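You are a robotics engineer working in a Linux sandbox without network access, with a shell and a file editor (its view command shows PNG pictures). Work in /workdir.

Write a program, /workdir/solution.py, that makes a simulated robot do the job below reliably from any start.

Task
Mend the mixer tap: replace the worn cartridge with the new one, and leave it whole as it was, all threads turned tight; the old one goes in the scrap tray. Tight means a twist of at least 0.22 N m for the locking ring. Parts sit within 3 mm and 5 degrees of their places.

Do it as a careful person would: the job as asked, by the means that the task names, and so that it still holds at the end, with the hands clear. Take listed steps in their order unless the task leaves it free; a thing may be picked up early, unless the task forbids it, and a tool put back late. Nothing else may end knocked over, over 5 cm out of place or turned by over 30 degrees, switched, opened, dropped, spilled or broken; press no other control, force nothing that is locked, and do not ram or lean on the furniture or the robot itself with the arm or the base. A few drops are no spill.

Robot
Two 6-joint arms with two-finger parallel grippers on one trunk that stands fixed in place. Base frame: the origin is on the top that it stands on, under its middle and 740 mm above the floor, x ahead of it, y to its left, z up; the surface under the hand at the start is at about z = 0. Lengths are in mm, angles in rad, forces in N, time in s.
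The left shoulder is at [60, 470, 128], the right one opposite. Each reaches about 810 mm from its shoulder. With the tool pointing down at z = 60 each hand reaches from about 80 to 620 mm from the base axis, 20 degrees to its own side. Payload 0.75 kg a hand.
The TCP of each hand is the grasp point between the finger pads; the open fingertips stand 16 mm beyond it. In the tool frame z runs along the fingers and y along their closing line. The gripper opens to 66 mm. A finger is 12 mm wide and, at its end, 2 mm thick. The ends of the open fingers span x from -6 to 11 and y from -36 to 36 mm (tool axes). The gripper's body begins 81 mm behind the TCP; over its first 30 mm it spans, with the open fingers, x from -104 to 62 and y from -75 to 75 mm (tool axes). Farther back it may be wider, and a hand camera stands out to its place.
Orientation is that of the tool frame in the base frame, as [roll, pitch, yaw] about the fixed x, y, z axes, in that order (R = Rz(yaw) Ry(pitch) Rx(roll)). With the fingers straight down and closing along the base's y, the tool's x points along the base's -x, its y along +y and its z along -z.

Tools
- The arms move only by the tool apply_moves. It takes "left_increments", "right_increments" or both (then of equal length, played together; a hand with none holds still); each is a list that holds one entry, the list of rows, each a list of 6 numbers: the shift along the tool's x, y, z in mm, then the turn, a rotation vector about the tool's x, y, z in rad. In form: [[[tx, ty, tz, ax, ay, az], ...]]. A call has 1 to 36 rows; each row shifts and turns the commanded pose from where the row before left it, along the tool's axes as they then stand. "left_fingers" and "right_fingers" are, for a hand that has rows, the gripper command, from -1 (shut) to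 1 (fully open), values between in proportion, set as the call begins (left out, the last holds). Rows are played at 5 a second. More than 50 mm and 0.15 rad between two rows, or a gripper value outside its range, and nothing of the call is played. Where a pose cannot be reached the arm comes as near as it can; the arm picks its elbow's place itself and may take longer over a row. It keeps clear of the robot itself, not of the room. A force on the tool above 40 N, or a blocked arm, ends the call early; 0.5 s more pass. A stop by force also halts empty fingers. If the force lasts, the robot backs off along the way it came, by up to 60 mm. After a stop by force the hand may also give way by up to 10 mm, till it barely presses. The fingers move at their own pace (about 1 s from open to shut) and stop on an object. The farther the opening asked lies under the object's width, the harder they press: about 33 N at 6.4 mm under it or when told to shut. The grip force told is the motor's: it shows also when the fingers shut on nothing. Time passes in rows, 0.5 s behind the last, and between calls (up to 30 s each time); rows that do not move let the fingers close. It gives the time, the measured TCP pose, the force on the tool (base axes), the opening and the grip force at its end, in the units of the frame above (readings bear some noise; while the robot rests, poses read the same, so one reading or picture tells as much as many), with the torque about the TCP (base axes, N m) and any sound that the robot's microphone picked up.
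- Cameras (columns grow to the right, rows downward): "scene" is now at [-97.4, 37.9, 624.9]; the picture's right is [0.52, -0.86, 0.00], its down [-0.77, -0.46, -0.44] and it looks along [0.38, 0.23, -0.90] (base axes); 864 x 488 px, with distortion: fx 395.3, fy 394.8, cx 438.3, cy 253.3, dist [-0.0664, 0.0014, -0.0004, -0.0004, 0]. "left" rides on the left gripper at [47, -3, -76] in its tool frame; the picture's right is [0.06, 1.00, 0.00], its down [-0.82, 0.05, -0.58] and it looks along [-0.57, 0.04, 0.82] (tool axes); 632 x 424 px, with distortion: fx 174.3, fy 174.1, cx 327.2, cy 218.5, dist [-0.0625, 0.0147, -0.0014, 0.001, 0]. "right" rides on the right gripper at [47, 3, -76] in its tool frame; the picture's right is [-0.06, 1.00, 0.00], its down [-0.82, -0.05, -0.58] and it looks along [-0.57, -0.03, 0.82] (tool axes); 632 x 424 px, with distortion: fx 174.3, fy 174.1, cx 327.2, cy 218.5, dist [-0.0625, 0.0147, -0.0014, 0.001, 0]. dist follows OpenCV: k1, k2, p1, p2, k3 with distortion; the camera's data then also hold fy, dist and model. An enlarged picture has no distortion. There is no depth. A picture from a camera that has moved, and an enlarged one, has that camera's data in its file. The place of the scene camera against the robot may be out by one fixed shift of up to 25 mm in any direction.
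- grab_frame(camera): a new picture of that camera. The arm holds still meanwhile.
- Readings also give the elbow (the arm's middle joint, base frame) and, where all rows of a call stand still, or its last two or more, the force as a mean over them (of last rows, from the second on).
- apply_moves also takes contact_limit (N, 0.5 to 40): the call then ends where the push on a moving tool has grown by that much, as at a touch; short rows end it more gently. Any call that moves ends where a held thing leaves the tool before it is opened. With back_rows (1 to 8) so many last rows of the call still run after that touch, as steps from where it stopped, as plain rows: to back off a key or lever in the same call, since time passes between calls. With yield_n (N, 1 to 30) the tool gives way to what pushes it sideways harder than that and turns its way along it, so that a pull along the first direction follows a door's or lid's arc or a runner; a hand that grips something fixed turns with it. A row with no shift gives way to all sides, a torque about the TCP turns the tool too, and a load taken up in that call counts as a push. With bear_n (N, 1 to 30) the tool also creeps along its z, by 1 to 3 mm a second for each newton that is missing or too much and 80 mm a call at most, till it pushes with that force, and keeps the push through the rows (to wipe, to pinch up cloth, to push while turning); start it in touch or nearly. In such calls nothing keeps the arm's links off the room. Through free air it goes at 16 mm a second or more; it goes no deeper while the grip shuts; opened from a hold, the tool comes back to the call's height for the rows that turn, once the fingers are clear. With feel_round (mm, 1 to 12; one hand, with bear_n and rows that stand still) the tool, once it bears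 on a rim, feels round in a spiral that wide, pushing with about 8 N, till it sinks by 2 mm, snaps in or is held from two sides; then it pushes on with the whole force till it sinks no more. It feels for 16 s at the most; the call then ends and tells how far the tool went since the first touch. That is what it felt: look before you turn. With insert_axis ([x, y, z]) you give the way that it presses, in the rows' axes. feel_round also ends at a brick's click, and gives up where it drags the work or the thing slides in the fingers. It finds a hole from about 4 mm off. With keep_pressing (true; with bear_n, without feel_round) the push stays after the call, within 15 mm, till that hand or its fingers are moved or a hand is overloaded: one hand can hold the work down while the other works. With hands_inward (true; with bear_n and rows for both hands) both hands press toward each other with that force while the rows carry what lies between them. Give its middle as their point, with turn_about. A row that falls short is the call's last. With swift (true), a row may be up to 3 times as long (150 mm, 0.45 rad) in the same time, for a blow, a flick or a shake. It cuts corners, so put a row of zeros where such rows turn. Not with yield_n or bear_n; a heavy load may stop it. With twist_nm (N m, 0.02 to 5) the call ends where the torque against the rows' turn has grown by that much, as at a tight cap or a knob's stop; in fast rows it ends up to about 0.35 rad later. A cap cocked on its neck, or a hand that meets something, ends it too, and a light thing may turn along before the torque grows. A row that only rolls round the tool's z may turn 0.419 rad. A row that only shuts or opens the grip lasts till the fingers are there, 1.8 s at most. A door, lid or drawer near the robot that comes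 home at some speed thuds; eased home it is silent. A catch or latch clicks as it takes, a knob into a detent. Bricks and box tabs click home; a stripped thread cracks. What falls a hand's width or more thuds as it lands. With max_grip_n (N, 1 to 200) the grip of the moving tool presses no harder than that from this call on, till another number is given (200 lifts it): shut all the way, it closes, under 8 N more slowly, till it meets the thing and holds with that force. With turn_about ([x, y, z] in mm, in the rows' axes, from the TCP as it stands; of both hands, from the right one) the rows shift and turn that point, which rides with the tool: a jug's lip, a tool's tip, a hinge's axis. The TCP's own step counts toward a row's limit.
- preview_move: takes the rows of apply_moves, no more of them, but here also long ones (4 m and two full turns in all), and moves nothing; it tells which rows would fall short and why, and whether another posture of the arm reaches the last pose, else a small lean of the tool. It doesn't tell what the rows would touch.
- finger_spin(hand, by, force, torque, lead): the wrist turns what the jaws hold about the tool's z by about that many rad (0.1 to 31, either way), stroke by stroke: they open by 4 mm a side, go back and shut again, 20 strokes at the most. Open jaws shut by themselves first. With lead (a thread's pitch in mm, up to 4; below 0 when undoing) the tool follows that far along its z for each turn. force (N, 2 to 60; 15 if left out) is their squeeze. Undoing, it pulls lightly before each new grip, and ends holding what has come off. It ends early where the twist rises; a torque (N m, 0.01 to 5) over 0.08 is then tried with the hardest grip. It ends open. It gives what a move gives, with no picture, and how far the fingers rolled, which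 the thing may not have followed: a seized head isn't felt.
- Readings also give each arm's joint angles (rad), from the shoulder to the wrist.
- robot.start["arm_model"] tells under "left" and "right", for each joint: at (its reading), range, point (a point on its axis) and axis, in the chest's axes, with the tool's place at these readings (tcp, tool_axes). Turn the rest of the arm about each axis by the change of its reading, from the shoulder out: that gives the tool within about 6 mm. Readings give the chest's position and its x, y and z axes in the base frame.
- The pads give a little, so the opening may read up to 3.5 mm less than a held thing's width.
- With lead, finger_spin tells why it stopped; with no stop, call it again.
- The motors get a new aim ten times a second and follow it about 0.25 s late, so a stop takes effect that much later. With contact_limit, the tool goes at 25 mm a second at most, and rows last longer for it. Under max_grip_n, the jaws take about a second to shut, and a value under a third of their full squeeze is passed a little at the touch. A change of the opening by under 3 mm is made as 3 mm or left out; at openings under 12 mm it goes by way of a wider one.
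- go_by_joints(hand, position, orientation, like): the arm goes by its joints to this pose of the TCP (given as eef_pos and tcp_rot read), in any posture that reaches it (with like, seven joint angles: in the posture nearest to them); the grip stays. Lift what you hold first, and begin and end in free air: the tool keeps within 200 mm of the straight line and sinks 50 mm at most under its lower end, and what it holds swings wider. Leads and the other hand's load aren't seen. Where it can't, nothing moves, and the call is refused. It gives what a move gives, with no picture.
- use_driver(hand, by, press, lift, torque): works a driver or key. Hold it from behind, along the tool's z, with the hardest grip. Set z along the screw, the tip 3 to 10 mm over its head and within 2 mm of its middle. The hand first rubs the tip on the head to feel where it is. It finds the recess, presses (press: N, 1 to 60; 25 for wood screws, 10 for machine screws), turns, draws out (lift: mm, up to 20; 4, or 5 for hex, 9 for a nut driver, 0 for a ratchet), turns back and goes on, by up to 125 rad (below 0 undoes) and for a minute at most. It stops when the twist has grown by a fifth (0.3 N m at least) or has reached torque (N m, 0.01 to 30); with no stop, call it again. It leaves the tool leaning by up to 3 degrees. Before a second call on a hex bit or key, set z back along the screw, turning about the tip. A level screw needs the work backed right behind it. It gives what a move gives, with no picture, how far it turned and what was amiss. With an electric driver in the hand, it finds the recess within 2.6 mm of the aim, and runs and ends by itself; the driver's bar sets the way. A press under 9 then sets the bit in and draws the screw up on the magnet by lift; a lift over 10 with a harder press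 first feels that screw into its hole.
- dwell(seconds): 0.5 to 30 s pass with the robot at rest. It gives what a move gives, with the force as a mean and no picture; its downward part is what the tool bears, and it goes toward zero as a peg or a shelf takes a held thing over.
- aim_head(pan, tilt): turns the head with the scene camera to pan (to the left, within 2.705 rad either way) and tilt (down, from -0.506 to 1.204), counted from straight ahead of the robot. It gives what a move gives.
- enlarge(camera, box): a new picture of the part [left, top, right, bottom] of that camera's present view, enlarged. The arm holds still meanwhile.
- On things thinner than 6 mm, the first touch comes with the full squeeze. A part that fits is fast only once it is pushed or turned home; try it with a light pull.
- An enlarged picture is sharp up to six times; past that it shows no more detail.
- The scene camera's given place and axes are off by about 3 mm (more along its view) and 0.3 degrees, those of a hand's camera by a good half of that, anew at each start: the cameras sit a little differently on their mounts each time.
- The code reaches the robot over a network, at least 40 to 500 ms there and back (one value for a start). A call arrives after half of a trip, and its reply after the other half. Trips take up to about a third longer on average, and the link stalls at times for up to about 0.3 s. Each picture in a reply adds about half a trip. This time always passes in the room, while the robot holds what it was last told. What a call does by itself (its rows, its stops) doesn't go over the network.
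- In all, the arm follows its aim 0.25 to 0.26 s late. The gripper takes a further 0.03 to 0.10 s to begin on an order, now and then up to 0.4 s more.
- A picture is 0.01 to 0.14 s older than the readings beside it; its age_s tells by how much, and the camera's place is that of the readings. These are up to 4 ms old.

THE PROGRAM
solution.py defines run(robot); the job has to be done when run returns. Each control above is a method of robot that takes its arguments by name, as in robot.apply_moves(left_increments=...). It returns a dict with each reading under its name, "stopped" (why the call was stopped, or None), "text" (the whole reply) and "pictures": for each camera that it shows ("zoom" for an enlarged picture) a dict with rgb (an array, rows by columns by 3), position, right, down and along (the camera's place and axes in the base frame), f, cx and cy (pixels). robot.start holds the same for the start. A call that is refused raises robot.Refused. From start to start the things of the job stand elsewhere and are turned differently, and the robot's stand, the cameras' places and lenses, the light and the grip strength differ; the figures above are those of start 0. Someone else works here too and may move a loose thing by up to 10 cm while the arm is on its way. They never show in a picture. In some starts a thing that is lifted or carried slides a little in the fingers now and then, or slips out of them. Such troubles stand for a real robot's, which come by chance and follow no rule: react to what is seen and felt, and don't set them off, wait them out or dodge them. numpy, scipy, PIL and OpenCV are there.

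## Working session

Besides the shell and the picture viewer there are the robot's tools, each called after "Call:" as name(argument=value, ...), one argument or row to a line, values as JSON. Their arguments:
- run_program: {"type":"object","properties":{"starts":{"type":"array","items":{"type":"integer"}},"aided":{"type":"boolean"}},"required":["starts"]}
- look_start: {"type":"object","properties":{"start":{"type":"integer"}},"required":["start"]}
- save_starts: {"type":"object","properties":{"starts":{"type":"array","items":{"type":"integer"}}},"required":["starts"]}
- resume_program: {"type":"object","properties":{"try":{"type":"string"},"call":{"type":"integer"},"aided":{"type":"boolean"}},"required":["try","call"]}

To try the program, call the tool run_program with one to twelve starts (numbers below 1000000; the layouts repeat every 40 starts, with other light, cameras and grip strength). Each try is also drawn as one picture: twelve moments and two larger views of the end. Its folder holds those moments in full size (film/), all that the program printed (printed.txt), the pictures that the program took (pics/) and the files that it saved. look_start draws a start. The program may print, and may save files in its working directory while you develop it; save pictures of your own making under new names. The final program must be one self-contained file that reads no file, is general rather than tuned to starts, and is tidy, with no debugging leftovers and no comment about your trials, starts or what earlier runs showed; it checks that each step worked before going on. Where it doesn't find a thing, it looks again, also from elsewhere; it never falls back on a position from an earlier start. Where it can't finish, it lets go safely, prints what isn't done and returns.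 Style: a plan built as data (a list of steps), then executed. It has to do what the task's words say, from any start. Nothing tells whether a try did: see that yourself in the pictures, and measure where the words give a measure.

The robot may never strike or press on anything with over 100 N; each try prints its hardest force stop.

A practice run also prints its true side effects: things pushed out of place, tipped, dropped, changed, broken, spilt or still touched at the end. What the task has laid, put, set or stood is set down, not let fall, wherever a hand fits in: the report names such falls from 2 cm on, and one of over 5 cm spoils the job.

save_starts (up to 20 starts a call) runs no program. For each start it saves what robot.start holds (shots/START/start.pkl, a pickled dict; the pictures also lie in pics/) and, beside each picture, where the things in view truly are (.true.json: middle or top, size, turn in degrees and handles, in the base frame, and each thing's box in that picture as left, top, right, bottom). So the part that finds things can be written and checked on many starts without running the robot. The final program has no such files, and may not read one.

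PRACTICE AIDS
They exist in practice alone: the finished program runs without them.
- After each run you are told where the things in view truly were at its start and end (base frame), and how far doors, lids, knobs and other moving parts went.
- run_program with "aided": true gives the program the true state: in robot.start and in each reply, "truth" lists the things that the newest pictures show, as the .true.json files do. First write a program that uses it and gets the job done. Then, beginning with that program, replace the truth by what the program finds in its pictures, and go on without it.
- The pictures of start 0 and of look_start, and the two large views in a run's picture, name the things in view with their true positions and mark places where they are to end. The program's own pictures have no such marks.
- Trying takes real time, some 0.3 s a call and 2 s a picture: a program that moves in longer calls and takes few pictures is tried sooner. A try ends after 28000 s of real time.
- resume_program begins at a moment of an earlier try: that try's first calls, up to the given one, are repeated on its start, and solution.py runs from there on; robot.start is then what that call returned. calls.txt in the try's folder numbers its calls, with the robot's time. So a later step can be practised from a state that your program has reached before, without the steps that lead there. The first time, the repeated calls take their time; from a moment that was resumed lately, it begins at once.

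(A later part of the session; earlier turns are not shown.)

```bash
cd /workdir && ls -la . src && cat build.sh && cat src/10_head.py src/20_poses.py src/30_hand.py
```

```text
.:
total 236
drwxr-xr-x  8 agent agent  4096 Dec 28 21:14 .
drwxr-xr-x 22 root  root   4096 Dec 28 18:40 ..
-rw-r--r--  1 agent agent  1245 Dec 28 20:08 an1.py
-rw-r--r--  1 agent agent  1030 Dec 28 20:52 an10.py
-rw-r--r--  1 agent agent  1322 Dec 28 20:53 an11.py
-rw-r--r--  1 agent agent  1028 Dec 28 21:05 an12.py
-rw-r--r--  1 agent agent  1536 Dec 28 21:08 an13.py
-rw-r--r--  1 agent agent  1348 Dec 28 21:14 an14.py
-rw-r--r--  1 agent agent  1310 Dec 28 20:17 an2.py
-rw-r--r--  1 agent agent   590 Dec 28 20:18 an3.py
-rw-r--r--  1 agent agent  1454 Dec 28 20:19 an4.py
-rw-r--r--  1 agent agent  2178 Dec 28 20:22 an5.py
-rw-r--r--  1 agent agent  1014 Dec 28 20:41 an6.py
-rw-r--r--  1 agent agent  1779 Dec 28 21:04 an7.py
-rw-r--r--  1 agent agent  1018 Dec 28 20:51 an8.py
-rw-r--r--  1 agent agent  1021 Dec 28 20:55 an9.py
-rw-r--r--  1 agent agent  5199 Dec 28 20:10 ba.py
-rw-r--r--  1 agent agent  1939 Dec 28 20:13 ba2.py
-rw-r--r--  1 agent agent  6005 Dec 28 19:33 base.py
-rwxr-xr-x  1 agent agent   194 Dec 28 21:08 build.sh
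-rw-r--r--  1 agent agent   906 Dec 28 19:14 dev.py
-rw-r--r--  1 agent agent  4008 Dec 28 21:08 dev_tail.py
-rw-r--r--  1 agent agent  2760 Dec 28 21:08 dev_truth.py
-rw-r--r--  1 agent agent  3070 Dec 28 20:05 exp.py
-rw-r--r--  1 agent agent  1177 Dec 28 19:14 g1.py
-rw-r--r--  1 agent agent  3128 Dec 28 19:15 g2.py
-rw-r--r--  1 agent agent  1389 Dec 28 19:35 g3.py
-rw-r--r--  1 agent agent  2910 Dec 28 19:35 g4.py
-rw-r--r--  1 agent agent   391 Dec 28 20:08 lib.py
-rw-r--r--  1 agent agent  1509 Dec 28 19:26 model1.py
-rw-r--r--  1 agent agent   804 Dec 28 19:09 montage.py
-rw-r--r--  1 agent agent  1557 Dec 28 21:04 off.py
drwxr-xr-x  2 agent agent  4096 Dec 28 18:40 pics
-rw-r--r--  1 agent agent  1389 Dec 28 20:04 plot.py
-rw-r--r--  1 agent agent   621 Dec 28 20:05 rec.py
drwxr-xr-x 21 agent agent  4096 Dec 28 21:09 runs
drwxr-xr-x 22 agent agent  4096 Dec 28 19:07 shots
-rw-r--r--  1 agent agent 65393 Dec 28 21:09 solution.py
drwxr-xr-x  2 agent agent  4096 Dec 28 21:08 src
drwxr-xr-x  3 agent agent  4096 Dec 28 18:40 start0
-rw-r--r--  1 agent agent   507 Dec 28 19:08 survey.py
drwxr-xr-x  2 agent agent  4096 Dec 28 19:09 v

src:
total 84
drwxr-xr-x 2 agent agent  4096 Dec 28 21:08 .
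drwxr-xr-x 8 agent agent  4096 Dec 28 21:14 ..
-rw-r--r-- 1 agent agent   455 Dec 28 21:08 10_head.py
-rw-r--r-- 1 agent agent  1825 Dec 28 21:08 20_poses.py
-rw-r--r-- 1 agent agent 14823 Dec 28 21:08 30_hand.py
-rw-r--r-- 1 agent agent  9467 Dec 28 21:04 40_view.py
-rw-r--r-- 1 agent agent  3697 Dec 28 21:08 50_models.py
-rw-r--r-- 1 agent agent  6651 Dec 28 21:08 55_calib.py
-rw-r--r-- 1 agent agent  1406 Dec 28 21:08 57_parts.py
-rw-r--r-- 1 agent agent  3853 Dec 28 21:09 60_table.py
-rw-r--r-- 1 agent agent 15688 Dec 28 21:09 70_job.py
-rw-r--r-- 1 agent agent   760 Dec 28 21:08 80_plan.py
#!/bin/bash
# build.sh [extra files...]: solution.py = src + extras
cd /workdir; cat src/[1-8]*.py "$@" > solution.py; python3 -m py_compile solution.py && rm -rf __pycache__; wc -l solution.py
"""Replace the worn cartridge of a mixer tap.

Lengths are in mm, angles in rad, forces in N. Poses are 4 x 4 matrices in the base frame.
The frame of a part has its origin in the middle of its foot and z up along its axis.
"""
import copy

import cv2
import numpy as np
from scipy.ndimage import gaussian_filter, gaussian_filter1d, map_coordinates
from scipy.spatial import cKDTree


class Trouble(Exception):
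    """A step cannot go on as planned."""


# ---------------------------------------------------------------- poses

def rotation(vector):
    return cv2.Rodrigues(np.array(vector, float))[0]


def rotation_vector(matrix):
    return cv2.Rodrigues(np.ascontiguousarray(matrix[:3, :3]))[0].ravel()


def frame(position, axes=np.eye(3)):
    pose = np.eye(4)
    pose[:3, :3], pose[:3, 3] = axes, position
    return pose


def upright(position, yaw=0.0):
    return frame(position, rotation([0, 0, yaw]))


def pointing_down(position, yaw):
    """Tool pose with the fingers straight down and the hand camera on the side of yaw."""
    return upright(position, yaw) @ np.diag([1.0, -1.0, -1.0, 1.0])


def raised(pose, height):
    return frame([0, 0, height]) @ pose


def at_height(pose, height):
    return raised(pose, height - pose[2, 3])


def backed(tool, distance):
    """A tool pose drawn back along the fingers."""
    return tool @ frame([0, 0, -distance])


def around(point, reach):
    """Points on a level circle."""
    angles = np.linspace(0, 2 * np.pi, 12, endpoint=False)
    return point + reach * np.column_stack([np.cos(angles), np.sin(angles), 0 * angles])


def inverse(pose):
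    return frame(-pose[:3, :3].T @ pose[:3, 3], pose[:3, :3].T)


def placed(pose, points):
    return np.asarray(points, float) @ pose[:3, :3].T + pose[:3, 3]


def difference(goal, pose):
    """Shift and turn, in base axes, that lead from pose to goal."""
    return np.r_[goal[:3, 3] - pose[:3, 3], rotation_vector(goal[:3, :3] @ pose[:3, :3].T)]


def yaw_of(pose):
    return np.arctan2(pose[1, 0], pose[0, 0])


def wrapped(angle, period=2 * np.pi):
    return (angle + period / 2) % period - period / 2


def length(vectors):
    return np.linalg.norm(vectors, axis=-1)


def unit(vectors):
    return vectors / np.maximum(length(vectors), 1e-9)[..., None]


# ---------------------------------------------------------------- arms

JOINTS = [0, 1, 3, 4, 5, 6]
FINGERTIP = 16.0
CAMERA_PLACE = {"left": [46.4, -2.8, -75.9], "right": [46.4, 2.8, -75.9]}
POST = np.zeros(2)


class Chain:
    """Kinematics of one arm."""

    def __init__(self, model, chest):
        self.rest = np.array(model["at"])[JOINTS]
        self.points = np.array(model["point"])[JOINTS] + chest
        self.axes = unit(np.array(model["axis"])[JOINTS])
        self.low, self.high = np.array(model["range"])[JOINTS].T
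        left, _, right = np.linalg.svd(np.array(model["tool_axes"]).T)
        self.tool = frame(np.array(model["tcp"]) + chest, left @ right)
        self.shoulder = self.points[0, :2]

    def corrected(self, offsets, lift):
        """The same arm with its joints beyond their readings by offsets, and standing higher by lift."""
        chain = copy.copy(self)
        chain.rest, chain.points, chain.tool = self.rest - offsets, self.points + [0, 0, lift], raised(self.tool, lift)
        return chain

    def forward(self, angles, with_jacobian=False):
        pose, axes, points = np.eye(4), [], []
        for axis, point, angle in zip(self.axes, self.points, angles - self.rest):
            axes.append(pose[:3, :3] @ axis)
            points.append(placed(pose, point))
            turn = rotation(axis * angle)
            pose = pose @ frame(point - turn @ point, turn)
        pose = pose @ self.tool
        if not with_jacobian:
            return pose
        return pose, np.hstack([np.cross(axes, pose[:3, 3] - points), axes]).T

    def solve(self, goal, angles=None):
        """Joint angles for a pose, near the given ones or elbow up; None if there are none."""
        fresh = angles is None
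        if fresh:
            x, y = goal[:2, 3] - self.shoulder
            angles = np.array([np.arctan2(y, x) * self.axes[0, 2], 0, 1.6, 0, 1.54, 0])
            angles[5] = wrapped(yaw_of(goal) - yaw_of(self.forward(angles)))
        for _ in range(40):
            pose, jacobian = self.forward(angles, True)
            error = difference(goal, pose)
            if length(error[:3]) < 0.01 and length(error[3:]) < 1e-4:
                return np.r_[angles[:5], wrapped(angles[5])] if fresh else angles
            step = np.linalg.lstsq(jacobian, error, rcond=None)[0]
            angles = angles + step / max(1.0, np.abs(step).max() / 0.3)
        return None

    def allows(self, angles, margin=0.02):
        return angles is not None and bool(np.all((angles > self.low + margin) & (angles < self.high - margin)))


class Hand:
    """One arm with its gripper and camera. It corrects for the joints' zero errors and friction."""

    def __init__(self, robot, side):
        self.robot, self.side = robot, side
        self.chain = Chain(robot.start["arm_model"][side], np.array(robot.start["chest position"]))
        self.true = self.chain          # where the readings really put the tool
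        self.bias = np.zeros(6)         # learnt part of the lead that the command needs
        self._read(robot.start)
        self.command = self.reading
        camera = stated_pose(robot.start["pictures"][side])
        self.stated_mount = frame(CAMERA_PLACE[side], self.reading[:3, :3].T @ camera[:3, :3])
        self.stated_error = frame(camera[:3, 3] - placed(self.reading, CAMERA_PLACE[side]))
        self.mount = self.stated_mount  # the camera in the tool frame

    # -- state

    def _read(self, reply):
        roll, pitch, yaw = reply[self.side + "_tcp_rot"]
        axes = rotation([0, 0, yaw]) @ rotation([0, pitch, 0]) @ rotation([roll, 0, 0])
        self.reading = frame(reply[self.side + "_eef_pos"], axes)
        angles = np.array(reply[self.side + "_joint angles"])[JOINTS]
        exact = self.chain.solve(self.reading, angles)
        self.angles = angles if exact is None else exact
        self.force = np.array(reply.get(self.side + "_mean force", reply[self.side + "_force"]))
        self.twist = float(np.array(reply[self.side + "_torque"]) @ axes[:, 2])
        self.width = reply[self.side + "_gripper_width"]
        self.stopped = reply.get("stopped")

    @property
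    def tool(self):
        return self.true.forward(self.angles)

    def reaches(self, goal, margin=0.04):
        return self.chain.allows(self.true.solve(goal), margin)

    def yaw_for(self, place, wrist):
        """The yaw that the tool has over a place when its last joint stands at wrist."""
        x, y = np.asarray(place)[:2] - self.chain.shoulder
        return np.arctan2(y, x) + np.pi + wrist + (self.chain.rest - self.true.rest)[5]

    # -- pictures

    def look(self, points=None):
        """A picture of the hand camera; enlarged around the points if there are any."""
        if points is None:
            picture = self.robot.grab_frame(camera=self.side)["pictures"][self.side]
        else:
            whole = View(self.robot.start["pictures"][self.side], self.tool @ self.mount)
            picture = self.robot.enlarge(camera=self.side, box=whole.box_round(points))["pictures"]["zoom"]
        return self.view_of(picture)

    def view_of(self, picture):
        angles = self.chain.solve(inverse(self.stated_error) @ stated_pose(picture) @ inverse(self.stated_mount), self.angles)
        view = View(picture, None)
        view.angles = self.angles if angles is None else angles
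        view.pose = self.true.forward(view.angles) @ self.mount
        return view

    # -- moves

    def _rows(self, commands):
        rows, last = [], self.command
        for command in commands:
            step = inverse(last) @ command
            turn = rotation_vector(step)
            parts = int(max(length(step[:3, 3]) / 49, length(turn) / 0.148)) + 1
            for part in range(parts):
                shift = rotation(-turn * part / parts) @ step[:3, 3] / parts
                rows.append(np.r_[shift, turn / parts].tolist())
            last = command
        return rows

    def _play(self, rows, **options):
        for first in range(0, len(rows), 36):
            batch = rows[first:first + 36]
            self._read(self.robot.apply_moves(**{self.side + "_increments": [batch]}, **options))
            if self.stopped:
                self.command = self.reading
                return False
            for row in batch:
                self.command = self.command @ frame(row[:3], rotation(row[3:]))
        return True

    def _lead(self, directions, angles):
        """How far the command must run ahead of joints that move in these directions."""
        load = 0.035 * (length(self.chain.forward(angles)[:2, 3] - self.chain.shoulder) - 250)
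        friction = np.array([2.5, 11.5 + load, 8, 2, 3.5, 2.5])
        return self.bias + (directions * friction - [0, 6.5 + load, 0, 0, 0, 0]) / 1000

    def _commands(self, path):
        steps = np.diff([self.angles, *path], axis=0)
        return [self.chain.forward(angles + self._lead(np.tanh(step / 0.002), angles))
                for angles, step in zip(path, steps)]

    def follow(self, path):
        """Go through a list of joint angles. False if the move was stopped."""
        before = path[-2] if len(path) > 1 else self.angles
        if not self._play(self._rows(self._commands(path))):
            return False
        self._learn(np.where(np.abs(path[-1] - before) > 0.004, np.sign(path[-1] - before), 0), 0.4)
        return True

    def _lag(self):
        aim = self.chain.solve(self.command, self.angles)
        return self._lead(np.zeros(6), self.angles) if aim is None else aim - self.angles

    def _learn(self, directions, gain):
        surprise = np.clip(self._lag() - self._lead(directions, self.angles), -0.01, 0.01)
        self.bias = self.bias + gain * np.abs(directions) * surprise

    def _posture(self, pose, wrist):
        """Joint angles for a pose on the way; far out the tool leans as much as it has to."""
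        outward = unit(np.r_[pose[:2, 3] - self.chain.shoulder, 0])
        for lean in np.arange(0, 0.6, 0.03):
            angles = self.true.solve(frame(pose[:3, 3], rotation(np.cross(outward, [0, 0, lean])) @ pose[:3, :3]))
            if angles is not None and self.chain.allows(np.r_[angles[:5], 0], 0.05):
                return np.r_[angles[:5], wrist]
        raise Trouble("the %s arm cannot reach there" % self.side)

    def line(self, goal, step):
        """Joint angles along the straight way to a nearby pose."""
        start, angles, path = self.tool, self.angles, []
        change = difference(goal, start)
        count = int(max(length(change[:3]) / step, length(change[3:]) / 0.12)) + 1
        for share in np.arange(1, count + 1) / count:
            pose = frame(start[:3, 3] + share * change[:3], rotation(share * change[3:]) @ start[:3, :3])
            angles = self.true.solve(pose, angles)
            if angles is None:
                raise Trouble("the %s arm cannot reach there" % self.side)
            path.append(angles)
        return path

    def move(self, goal, step=15):
        return self.follow(self.line(goal, step))

    def route(self, goal, height, berth):
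        """Joint angles for going up to height, across round the camera post, and down to the goal."""
        start, final = self.tool, self.true.solve(goal)
        if not self.chain.allows(final):
            final = self._posture(goal, np.clip(wrapped(yaw_of(goal) - self.yaw_for(goal[:2, 3], 0)), -3, 3))
        here, there = start[:2, 3], goal[:2, 3]
        first, last = max(height, start[2, 3]), max(height, goal[2, 3])
        path = [self._posture(at_height(start, z), self.angles[5]) for z in spaced(start[2, 3], first, 30)]
        count = int(max(length(there - here) / 30, abs(last - first) / 30, abs(final[5] - self.angles[5]) / 0.135)) + 1
        for share in np.arange(0, count + 1) / count:
            place = here + (there - here) * share
            for centre, room in ((POST, berth), (self.chain.shoulder, 220)):
                ends = min(length(here - centre) + 450 * share, length(there - centre) + 450 * (1 - share), room)
                place = centre + unit(place - centre) * max(length(place - centre), ends)
            pose = frame(np.r_[place, first + (last - first) * share], goal[:3, :3])
            path.append(self._posture(pose, self.angles[5] + (final[5] - self.angles[5]) * share))
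        path += [self._posture(at_height(goal, z), final[5]) for z in [last, *spaced(last, goal[2, 3], 25)][:-1]]
        return path + [final]

    def travel(self, goal, height):
        for berth in (170, 230):
            path = self.route(goal, height, berth)
            if min(length(self.chain.forward(angles)[:2, 3] - POST) for angles in path) > 200:
                break
            rows = self._rows(self._commands(path)[1::len(path) // 30 + 1])[:36]
            if "every row is in reach" in self.robot.preview_move(**{self.side + "_increments": [rows]})["text"]:
                break
        if not self.follow(path):
            raise Trouble("the %s arm was stopped on its way (%s)" % (self.side, self.stopped))

    def nudge(self, change, learn=True):
        """Ask the joints for one small change, each from the edge of its friction."""
        directions = np.sign(change) * (np.abs(change) > np.array([0.8, 1.2, 1.2, 1.2, 1.2, 3]) / 1000)
        lag, lead, before = self._lag(), self._lead(directions, self.angles), self.angles
        lead = np.where((directions == 0) | (directions * (lag - lead) > 0), lag, lead)
        free = self._play(self._rows([self.chain.forward(before + np.abs(directions) * change + lead)]))
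        if free and learn:
            self._learn(directions * ((self.angles - before) * directions > 0.0015), 0.6)
        return free

    def settle(self, goal, across=0.5, along=1.5, tries=7):
        """Bring the tool exactly to a nearby pose. The wrist takes up the last of the error."""
        for _ in range(tries):
            pose, jacobian = self.true.forward(self.angles, True)
            error = difference(goal, pose)
            aside, level = length(error[:2]), abs(error[2]) < along
            if aside < across and level and length(error[3:]) < 0.012:
                break
            change = np.linalg.solve(jacobian, error)
            if aside < 1.5 and level and length(error[3:]) < 0.008:
                change = np.r_[0, 0, 0, np.linalg.solve(jacobian[[0, 1, 5], 3:], error[[0, 1, 5]])]
            if not self.nudge(change):
                raise Trouble("the %s hand met something" % self.side)

    def lower(self, goal, step=2.5, push=7.0, slanting=False):
        """Go down to a pose in small steps, straight or along the fingers. True if the tool met that push before it got there."""
        free_force = 6.0
        for _ in range(int(max(0, self.tool[2, 3] - goal[2, 3]) / step) + 12):
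            pose, jacobian = self.true.forward(self.angles, True)
            error = difference(goal, pose)
            if error[2] > -0.7:
                return False
            slant = goal[:2, 2] / goal[2, 2] if slanting else 0
            error[:2] += slant * (max(error[2], -step) - error[2])
            error[2] = max(error[2], -step)
            if not self.nudge(np.linalg.solve(jacobian, error), learn=self.force[2] < free_force + 3):
                return True
            if self.force[2] > free_force + push:
                return True
        return True

    def _leaning(self, depth):
        """The command that would take the tool this much further down, or that leaves it at rest."""
        change = np.linalg.solve(self.true.forward(self.angles, True)[1], [0, 0, -depth, 0, 0, 0])
        return self.chain.forward(self.angles + change + self._lead(np.tanh(change / 0.0005), self.angles))

    def press(self, depth):
        """Push down as for a move by depth; below zero pull up; with zero stop pushing."""
        return self._play(self._rows([self._leaning(depth)]))

    def roll(self, angle, depth=None, advance=0.0, pace=0.3, **options):
        """Turn about the tool's axis (clockwise from above), pressing by depth and going along the axis."""
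        count = int(abs(angle) / pace) + 1
        rows = [] if depth is None else self._rows([self._leaning(depth)])
        return self._play(rows + [[0, 0, advance / count, 0, 0, angle / count]] * count, **options)

    @property
    def wind_up(self):
        """How far the last joint is held back from turning clockwise."""
        return -self._lag()[5]

    def fingers(self, opening):
        self._play([[0.0] * 6], **{self.side + "_fingers": float(np.clip(opening / 33 - 1, -1, 1))})
        return self.width


def spaced(start, end, step):
    """Even steps from start, which is left out, to end."""
    count = int(np.ceil(abs(end - start) / step - 0.01))
    return list(np.linspace(start, end, count + 1)[1:])
```

```bash
cd /workdir && cat src/40_view.py src/50_models.py src/55_calib.py
```

```text
# ---------------------------------------------------------------- pictures

def stated_pose(picture):
    left, _, right = np.linalg.svd(np.column_stack([picture[axis] for axis in ("right", "down", "along")]))
    return frame(picture["position"], left @ right)


class View:
    """A picture with its lens and the pose of its camera."""

    def __init__(self, picture, pose):
        self.rgb, self.pose, self.angles = picture["rgb"], pose, None
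        self.focal = np.array([picture["f"], picture.get("fy", picture["f"])])
        self.centre = np.array([picture["cx"], picture["cy"]])
        self.distortion = np.array(picture.get("dist", np.zeros(5)), float)
        self.size = np.array(self.rgb.shape[1::-1])

    def pixels(self, points, camera=None):
        """Where points appear; those behind or far beside the camera land outside the picture."""
        local = placed(inverse(self.pose if camera is None else camera), points)
        depth = np.maximum(local[..., 2], 1e-3)
        x, y = local[..., 0] / depth, local[..., 1] / depth
        k1, k2, p1, p2, _ = self.distortion
        square = np.minimum(x * x + y * y, 6)
        gain = 1 + k1 * square + k2 * square * square
        bent = np.stack([x * gain + 2 * p1 * x * y + p2 * (square + 2 * x * x),
                         y * gain + p1 * (square + 2 * y * y) + 2 * p2 * x * y], -1)
        return np.clip(self.centre + self.focal * bent, -1e4, 1e4)

    def on_level(self, pixels, height):
        """The points of a level plane that these pixels show."""
        flat = ((np.reshape(pixels, (-1, 1, 2)) - self.centre) / self.focal).astype(float)
        flat = cv2.undistortPoints(flat, np.eye(3), self.distortion)[:, 0]
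        rays = np.column_stack([flat, np.ones(len(flat))]) @ self.pose[:3, :3].T
        return self.pose[:3, 3] + rays * ((height - self.pose[2, 3]) / np.minimum(rays[:, 2:], -1e-3))

    def box_round(self, points):
        pixels = np.clip(self.pixels(points), 0, self.size)
        low, high = pixels.min(0), pixels.max(0)
        half = self.size / 2 * np.clip(((high - low + 8) / self.size).max(), 1 / 6, 1)
        middle = np.clip((low + high) / 2, half, self.size - half)
        return [int(round(edge)) for edge in np.r_[middle - half, middle + half]]

    def read(self, image, points):
        """The values of an image at the places where points appear; NaN outside it."""
        return sample(image, self.pixels(points))

    def wood(self):
        """The log colour of the table top, which serves as the white balance."""
        log = np.log(cv2.GaussianBlur(self.rgb.astype(np.float32), (0, 0), 0.8) + 4)
        red, yellow = log[..., 0] - log[..., 1], log[..., 1] - log[..., 2]
        likely = (log[..., 1] > 4.1) & (yellow > 0.16) & (yellow < 0.6) & (self.rgb.max(2) < 250)
        votes, reds, yellows = np.histogram2d(red[likely], yellow[likely], [60, 44], [[0, 0.6], [0.16, 0.6]],
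                                              weights=(np.exp(log[..., 1]) * yellow)[likely] ** 2)
        row, column = np.unravel_index(gaussian_filter(votes, 2).argmax(), votes.shape)
        alike = likely & (np.hypot(red - reds[row], yellow - yellows[column]) < 0.06)
        if alike.sum() < 500:
            raise Trouble("the table top is not in sight")
        return np.median(log[alike], axis=0)

    def colours(self, wood, blur=0.8):
        return Colours(np.log(cv2.GaussianBlur(self.rgb.astype(np.float32), (0, 0), blur) + 4) - wood)


class Colours:
    """How much redder, yellower and lighter than the table top each pixel is, and what it may show."""

    def __init__(self, log):
        self.log = log
        self.redness, self.yellowness, self.light = log[..., 0] - log[..., 1], log[..., 1] - log[..., 2], log[..., 1]
        self.dark = self.light < -1.1
        self.blue = (self.redness + self.yellowness < -0.85) & (self.light > -1.8)
        self.red = (self.redness > 0.35) & (self.yellowness < 0.1) & (log[..., 0] > -1.2)
        self.brass = (self.yellowness > 0.28) & (self.redness < 0.35) & (self.light > -1.6)
        self.grey = (self.yellowness < -0.13) & ~self.blue & ~self.red
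        self.wood = ~(self.dark | self.blue | self.red | self.brass | self.grey)


def sample(image, pixels):
    return map_coordinates(image.astype(np.float32, copy=False), [pixels[..., 1], pixels[..., 0]], order=1, cval=np.nan)


class Plan:
    """A grid over a level plane, for maps seen from above."""

    def __init__(self, middle, reach, cell, height):
        axis = np.arange(-reach, reach + cell / 2, cell)
        x, y = np.meshgrid(axis + middle[0], axis + middle[1])
        self.points, self.cell = np.dstack([x, y, np.full(x.shape, float(height))]), cell

    def map(self, view, image):
        return np.nan_to_num(view.read(image, self.points)).astype(np.float32)

    def rectangle(self, half, yaw, reach):
        """A stencil of a rectangle turned by yaw, in a square of the given reach."""
        axis = np.arange(-(reach // self.cell), reach // self.cell + 1) * self.cell
        x, y = np.meshgrid(axis, axis)
        along, across = x * np.cos(yaw) + y * np.sin(yaw), y * np.cos(yaw) - x * np.sin(yaw)
        return ((np.abs(along) < half[0]) & (np.abs(across) < half[1])).astype(np.float32)

    def best_rectangle(self, inside, outside, half, band, yaws):
        """The pose and score of the rectangle with the most of one map in it and of the other round it."""
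        best, reach = (None, -np.inf), length(np.add(half, band))
        for yaw in yaws:
            core = self.rectangle(half, yaw, reach)
            rim = self.rectangle(np.add(half, band), yaw, reach) - core
            score = sum(cv2.filter2D(image, -1, stencil / stencil.sum(), borderType=cv2.BORDER_CONSTANT)
                        for image, stencil in ((inside, core), (outside, rim)))
            if score.max() > best[1]:
                best = upright(self.points[np.unravel_index(score.argmax(), score.shape)], yaw), score.max()
        return best


class Edges:
    """Points on the edges of a model, each with the edge's direction, matched to a picture."""

    def __init__(self, view, camera, points, tangents, channels, reach, least, signed=False):
        """camera is the camera's pose in the model's frame. Looks for the strongest step within reach pixels.

        With signed, only a rise of the one channel toward the right of the edge's direction counts.
        """
        centres = view.pixels(points, camera)
        along = unit(view.pixels(points + 0.1 * tangents, camera) - centres)
        normals = np.column_stack([-along[:, 1], along[:, 0]])
        offsets = np.arange(-reach - 4, reach + 4.01, 0.5)
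        lines = centres[:, None] + offsets[:, None] * normals[:, None]
        profiles = np.array([sum(sample(channel, lines + side * along[:, None]) for side in (-2.5, -0.8, 0.8, 2.5)) / 4
                             for channel in channels])
        slopes = gaussian_filter1d(np.nan_to_num(profiles), 2.4, axis=2, order=1) * 6
        strength = (slopes[0] if signed else np.sqrt((slopes ** 2).sum(0)))[:, 7:-7]
        offsets, rows = offsets[7:-7], np.arange(len(points))
        peaks = (strength[:, 1:-1] >= strength[:, :-2]) & (strength[:, 1:-1] >= strength[:, 2:])
        worth = peaks * np.minimum(strength[:, 1:-1], 4 * least + 0.1 * strength[:, 1:-1])
        best = 1 + (worth * (1 - 0.6 * np.abs(offsets[1:-1]) / reach)).argmax(1)
        before, peak, after = (strength[rows, best + side] for side in (-1, 0, 1))
        fine = 0.25 * (before - after) / np.minimum(before - 2 * peak + after, -1e-6)
        self.inside = np.isfinite(profiles).all((0, 2))
        self.found = self.inside & (peak > least) & peaks[rows, best - 1]
        self.view, self.points, self.normals = view, points[self.found], normals[self.found]
        self.targets = (centres + (offsets[best] + fine)[:, None] * normals)[self.found]

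    def misses(self, camera):
        """How far, in pixels, each matched point lies from its edge."""
        return ((self.view.pixels(self.points, camera) - self.targets) * self.normals).sum(1)


class Spot:
    """A point of a model matched to a pixel. It counts as much as many points on edges."""

    def __init__(self, view, point, pixel):
        self.view, self.point, self.pixel = view, point, pixel

    def misses(self, camera):
        return np.tile((self.view.pixels(self.point, camera) - self.pixel) / 3, 120)


def robust_fit(misses, values, spread, scale, rounds=5):
    """The values, about spread away from zero, that make the misses least. Misses beyond scale count little."""
    for _ in range(rounds):
        now = misses(values)
        slopes = np.array([misses(values + step) - now for step in np.diag(spread * 1e-4)]) / 1e-4
        weighted = slopes * 0.2 / (scale ** 2 + now ** 2)
        values = values - spread * np.linalg.solve(weighted @ slopes.T + np.eye(len(values)), weighted @ now + values / spread)
    return values


def polyline(corners, spacing):
    """Points along a chain of straight edges, clear of the corners, and their directions."""
    points, tangents = [], []
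    for start, end in zip(np.array(corners[:-1], float), np.array(corners[1:], float)):
        count = max(2, int(length(end - start) / spacing))
        points.append(start + (end - start) * ((np.arange(count) + 1) / (count + 1))[:, None])
        tangents.append(np.tile(unit(end - start), (count, 1)))
    return np.vstack(points), np.vstack(tangents)


# ---------------------------------------------------------------- shapes

BLOCK = np.array([85.0, 75.0])      # half sizes of the stone block, along and across the spout
BLOCK_TOP = 40.0
HUB_TOP = 190.0
MARK_PITCH = 5.5                    # from the middle of the red square to that of the blue one
RING_DRUM = (26.0, 1.0, 23.0)       # radius, foot and top of a round outline


def finger_outline(width, beyond=(22, 30)):
    """The corners of the outline of each fingertip as the hand camera sees it, in the tool frame."""
    outer, inner = beyond
    one = np.array([[8.3 + 0.21 * outer, 2 + 0.41 * outer, FINGERTIP - outer], [8.3, 2, FINGERTIP], [8.3, 0, FINGERTIP],
                    [-1.35, 0, FINGERTIP], [-1.35 - 0.17 * inner, 0, FINGERTIP - inner]]) + [0, width / 2, 0]
    return one, one[::-1] * [1, -1, 1]


def finger_edges(width):
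    chains = [polyline(corners[k:k + 2], 1.0) for corners in finger_outline(width) for k in range(4)
              if length(corners[k] - corners[k + 1]) > 3]
    return tuple(np.vstack(part) for part in zip(*chains))


def finger_mask(view, hand):
    """The pixels that the fingers cover, with a margin."""
    mask = np.zeros(view.rgb.shape[:2], np.uint8)
    for corners, side in zip(finger_outline(hand.width, (60, 80)), (1, -1)):
        ring = np.vstack([corners, [10, side * 90, -60]])
        points = np.vstack([np.linspace(a, b, 12) for a, b in zip(ring, np.roll(ring, -1, 0))])
        cv2.fillPoly(mask, [view.pixels(points, hand.mount).round().astype(np.int32)], 1)
    size = 2 * int(view.focal[0] / 130) + 3
    return cv2.dilate(mask, np.ones((size, size), np.uint8))


def balls(start, end, radius):
    """A rod as a row of balls: x, y, z and radius."""
    centres = np.linspace(start, end, int(length(np.subtract(end, start)) / 8) + 2)
    return np.column_stack([centres, np.full(len(centres), float(radius))])


def balls_at(pose, local):
    return np.column_stack([placed(pose, local[:, :3]), local[:, 3]])


def arc(radius, height, start, end, spacing):
    angles = np.linspace(start, end, max(3, int(radius * abs(end - start) / spacing)) + 2)[1:-1]
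    cos, sin, flat = np.cos(angles), np.sin(angles), np.zeros(len(angles))
    return (np.column_stack([radius * cos, radius * sin, flat + height]),
            np.column_stack([-sin, cos, flat]) * np.sign(end - start))


def drum_outline(drum, eye, spacing=1.5):
    """The outline of an upright cylinder seen from an eye above it, running anticlockwise."""
    radius, foot, top = drum
    facing, half = np.arctan2(eye[1], eye[0]), np.arccos(min(1.0, radius / max(length(eye[:2]), 1e-6)))
    chains = [arc(radius, top, facing + half, facing + 2 * np.pi - half, spacing)]
    if half > 0.2:
        first, last = (radius * np.array([np.cos(angle), np.sin(angle)]) for angle in (facing - half, facing + half))
        chains += [polyline([[*first, top], [*first, foot]], 1.5 * spacing),
                   arc(radius, foot, facing - half, facing + half, spacing),
                   polyline([[*last, foot], [*last, top]], 1.5 * spacing)]
    return tuple(np.vstack(part) for part in zip(*chains))


def hidden(points, eye, drums):
    """Which points lie behind one of the drums as seen from an eye above them."""
    covered = np.zeros(len(points), bool)
    for radius, foot, top in drums:
        slope = (eye - points)[:, :2] / (eye - points)[:, 2:]
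        nearest = points[:, 2] - (points[:, :2] * slope).sum(1) / np.maximum((slope ** 2).sum(1), 1e-9)
        height = np.clip(nearest, np.maximum(foot, points[:, 2]), top)
        covered |= (points[:, 2] < top) & (length(points[:, :2] + slope * (height - points[:, 2])[:, None]) < radius)
    return covered


# ---------------------------------------------------------------- the tap and the arm's errors

def find_block(view, wood):
    """The tap's place and long axis from a picture of the whole table, or None."""
    colours = view.colours(wood)
    size = max(1.0, view.focal[0] / 130)
    rough = cv2.GaussianBlur(np.abs(colours.light - cv2.GaussianBlur(colours.light, (0, 0), 1.5 * size)), (0, 0), 1.5 * size)
    mean = cv2.GaussianBlur(colours.light, (0, 0), 2 * size)
    stone = colours.grey * np.clip(rough / 0.15, 0, 1) * np.clip((0.1 - mean) / 0.3, 0, 1) * (mean > -1.25)
    plan = Plan([250, 0], 560, 5, BLOCK_TOP)
    pose, score = plan.best_rectangle(plan.map(view, stone), 0.7 * plan.map(view, colours.wood), BLOCK, 25,
                                      np.radians(np.arange(0, 180, 10)))
    return at_height(pose, 0) if score > 1.0 else None


def blobs(mask, least=4):
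    """The connected parts of a mask, as arrays of pixels, largest first."""
    count, labels, stats, _ = cv2.connectedComponentsWithStats(mask.astype(np.uint8))
    order = [k for k in 1 + np.argsort(-stats[1:, 4]) if stats[k, 4] >= least][:40]
    return [np.argwhere(labels == k)[:, ::-1].astype(float) for k in order]


def find_mark(view, colours, near, reach):
    """The pixels of the red and of the blue square on the lever's hub near a point, or None."""
    spots = []
    for mask in (colours.red, colours.redness + colours.yellowness < -0.7):
        spots.append([])
        for blob in blobs(mask):
            ground = view.on_level(blob, near[2])
            size = ground.std(0)
            if length(ground.mean(0) - near) < reach and 0.8 < size[:2].min() and size.max() < 3.5:
                spots[-1].append((blob.mean(0), ground.mean(0)))
    pairs = [(abs(length(hot[1] - cold[1]) - MARK_PITCH), hot[0], cold[0]) for hot in spots[0] for cold in spots[1]]
    best = min(pairs, key=lambda pair: pair[0], default=None)
    return np.array(best[1:]) if best is not None and best[0] < 2.5 else None


class Calibration:
    """Finds the arm's zero errors, its camera's true mount and the tap's pose in one fit.

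    The landmarks are the fingertips, the edges of the block and the hot and cold mark on the lever.
    """

    SPREAD = np.array([0.004, 0.004, 0.05, 0.05, 0.07] + [2.0] * 3 + [0.003] * 3 + [100.0, 100.0, 1.0, 3.0])

    def __init__(self, hand):
        self.hand, self.values, self.origin = hand, np.zeros(15), np.eye(4)
        self.fingers, self.sights = [], []

    def _chain(self, values):
        return self.hand.chain.corrected(np.r_[0, values[:5]], values[14])

    def _mount(self, values):
        return frame(values[5:8]) @ self.hand.stated_mount @ frame([0, 0, 0], rotation(values[8:11]))

    def _tap(self, values):
        return self.origin @ upright([*values[11:13], 0], values[13])

    def _camera(self, view, values):
        """The camera's pose in the tap's frame."""
        return inverse(self._tap(values)) @ self._chain(values).forward(view.angles) @ self._mount(values)

    @property
    def tap(self):
        return self._tap(self.values)

    def _fit(self, scale):
        def misses(values):
            parts = [edges.misses(self._mount(values)) for edges in self.fingers]
            for sight in self.sights:
                camera = self._camera(sight["view"], values)
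                parts += [edges.misses(camera) for edges in sight["edges"]]
            return np.concatenate(parts)
        self.values = robust_fit(misses, self.values, self.SPREAD, scale)
        self.hand.true, self.hand.mount = self._chain(self.values), self._mount(self.values)

    def add_fingers(self, view):
        """True if the fingertips were seen clearly."""
        light = np.log(view.rgb.mean(2, dtype=np.float32) + 20)
        points, tangents = finger_edges(self.hand.width)
        for reach in (11, 5, 2, 1):
            self.fingers = [Edges(view, self._mount(self.values), points, tangents, [light],
                                  reach * view.focal[0] / 174, 0.15, signed=True)]
            self._fit(reach / 2 + 0.3)
        return np.sum(np.abs(self.fingers[0].misses(self.hand.mount)) < 1.2) > 0.6 * len(points)

    def _match(self, sight, reach):
        view = sight["view"]
        camera = self._camera(view, self.values)
        corners = np.column_stack([BLOCK * [[1, 1], [-1, 1], [-1, -1], [1, -1], [1, 1]], np.full(5, BLOCK_TOP)])
        points, tangents = polyline(corners, 4.0)
        clear = (sample(sight["mask"], view.pixels(points, camera)) == 0) & ~hidden(points, camera[:3, 3], [(27, BLOCK_TOP, HUB_TOP)])
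        sight["edges"] = [Edges(view, camera, points[clear], tangents[clear], [sight["warmth"]], reach, 0.06, signed=True),
                          sight["mark"]]

    def add_tap(self, view, wood):
        """Add a picture from above the whole tap. False if it does not show the tap."""
        colours, mask = view.colours(wood), finger_mask(view, self.hand)
        mark = find_mark(view, colours, placed(self.tap, [0, 0, HUB_TOP]), 55 if not self.sights else 15)
        if mark is None:
            return False
        if not self.sights:
            hot, cold = view.on_level(mark, HUB_TOP)
            yaw = np.arctan2(*(cold - hot)[1::-1]) - np.pi / 2
            plan = Plan((hot + cold) / 2, 160, 2, BLOCK_TOP)
            seen = plan.map(view, 1.0 - mask)
            stone, table = (seen * (plan.map(view, image) - 0.5) for image in (colours.grey, colours.wood))
            pose, score = plan.best_rectangle(stone, table, BLOCK, 16, yaw + np.radians(np.arange(-14, 15, 2)))
            if score < 0.4:
                return False
            self.origin = at_height(pose, 0)
        plain = view.rgb.astype(np.float32) / np.exp(wood)
        sight = {"view": view, "mask": mask, "warmth": plain[..., 0] - 0.72 * plain[..., 2],
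                 "mark": Spot(view, [0, 0, HUB_TOP], mark.mean(0))}
        self.sights.append(sight)
        sight["edges"] = [sight["mark"]]
        if len(self.sights) > 1:
            self._fit(4)
        for reach in (30, 12, 6, 3):
            for each in self.sights if reach < 10 else [sight]:
                self._match(each, reach)
            self._fit(reach / 4)
        return True

    def agreement(self):
        """For each picture, how many points of the block lie on their edges and how far off the mark is."""
        cameras = [self._camera(sight["view"], self.values) for sight in self.sights]
        return np.array([[np.sum(np.abs(sight["edges"][0].misses(camera)) < 1.5), np.abs(sight["mark"].misses(camera)).max()]
                         for sight, camera in zip(self.sights, cameras)])
```

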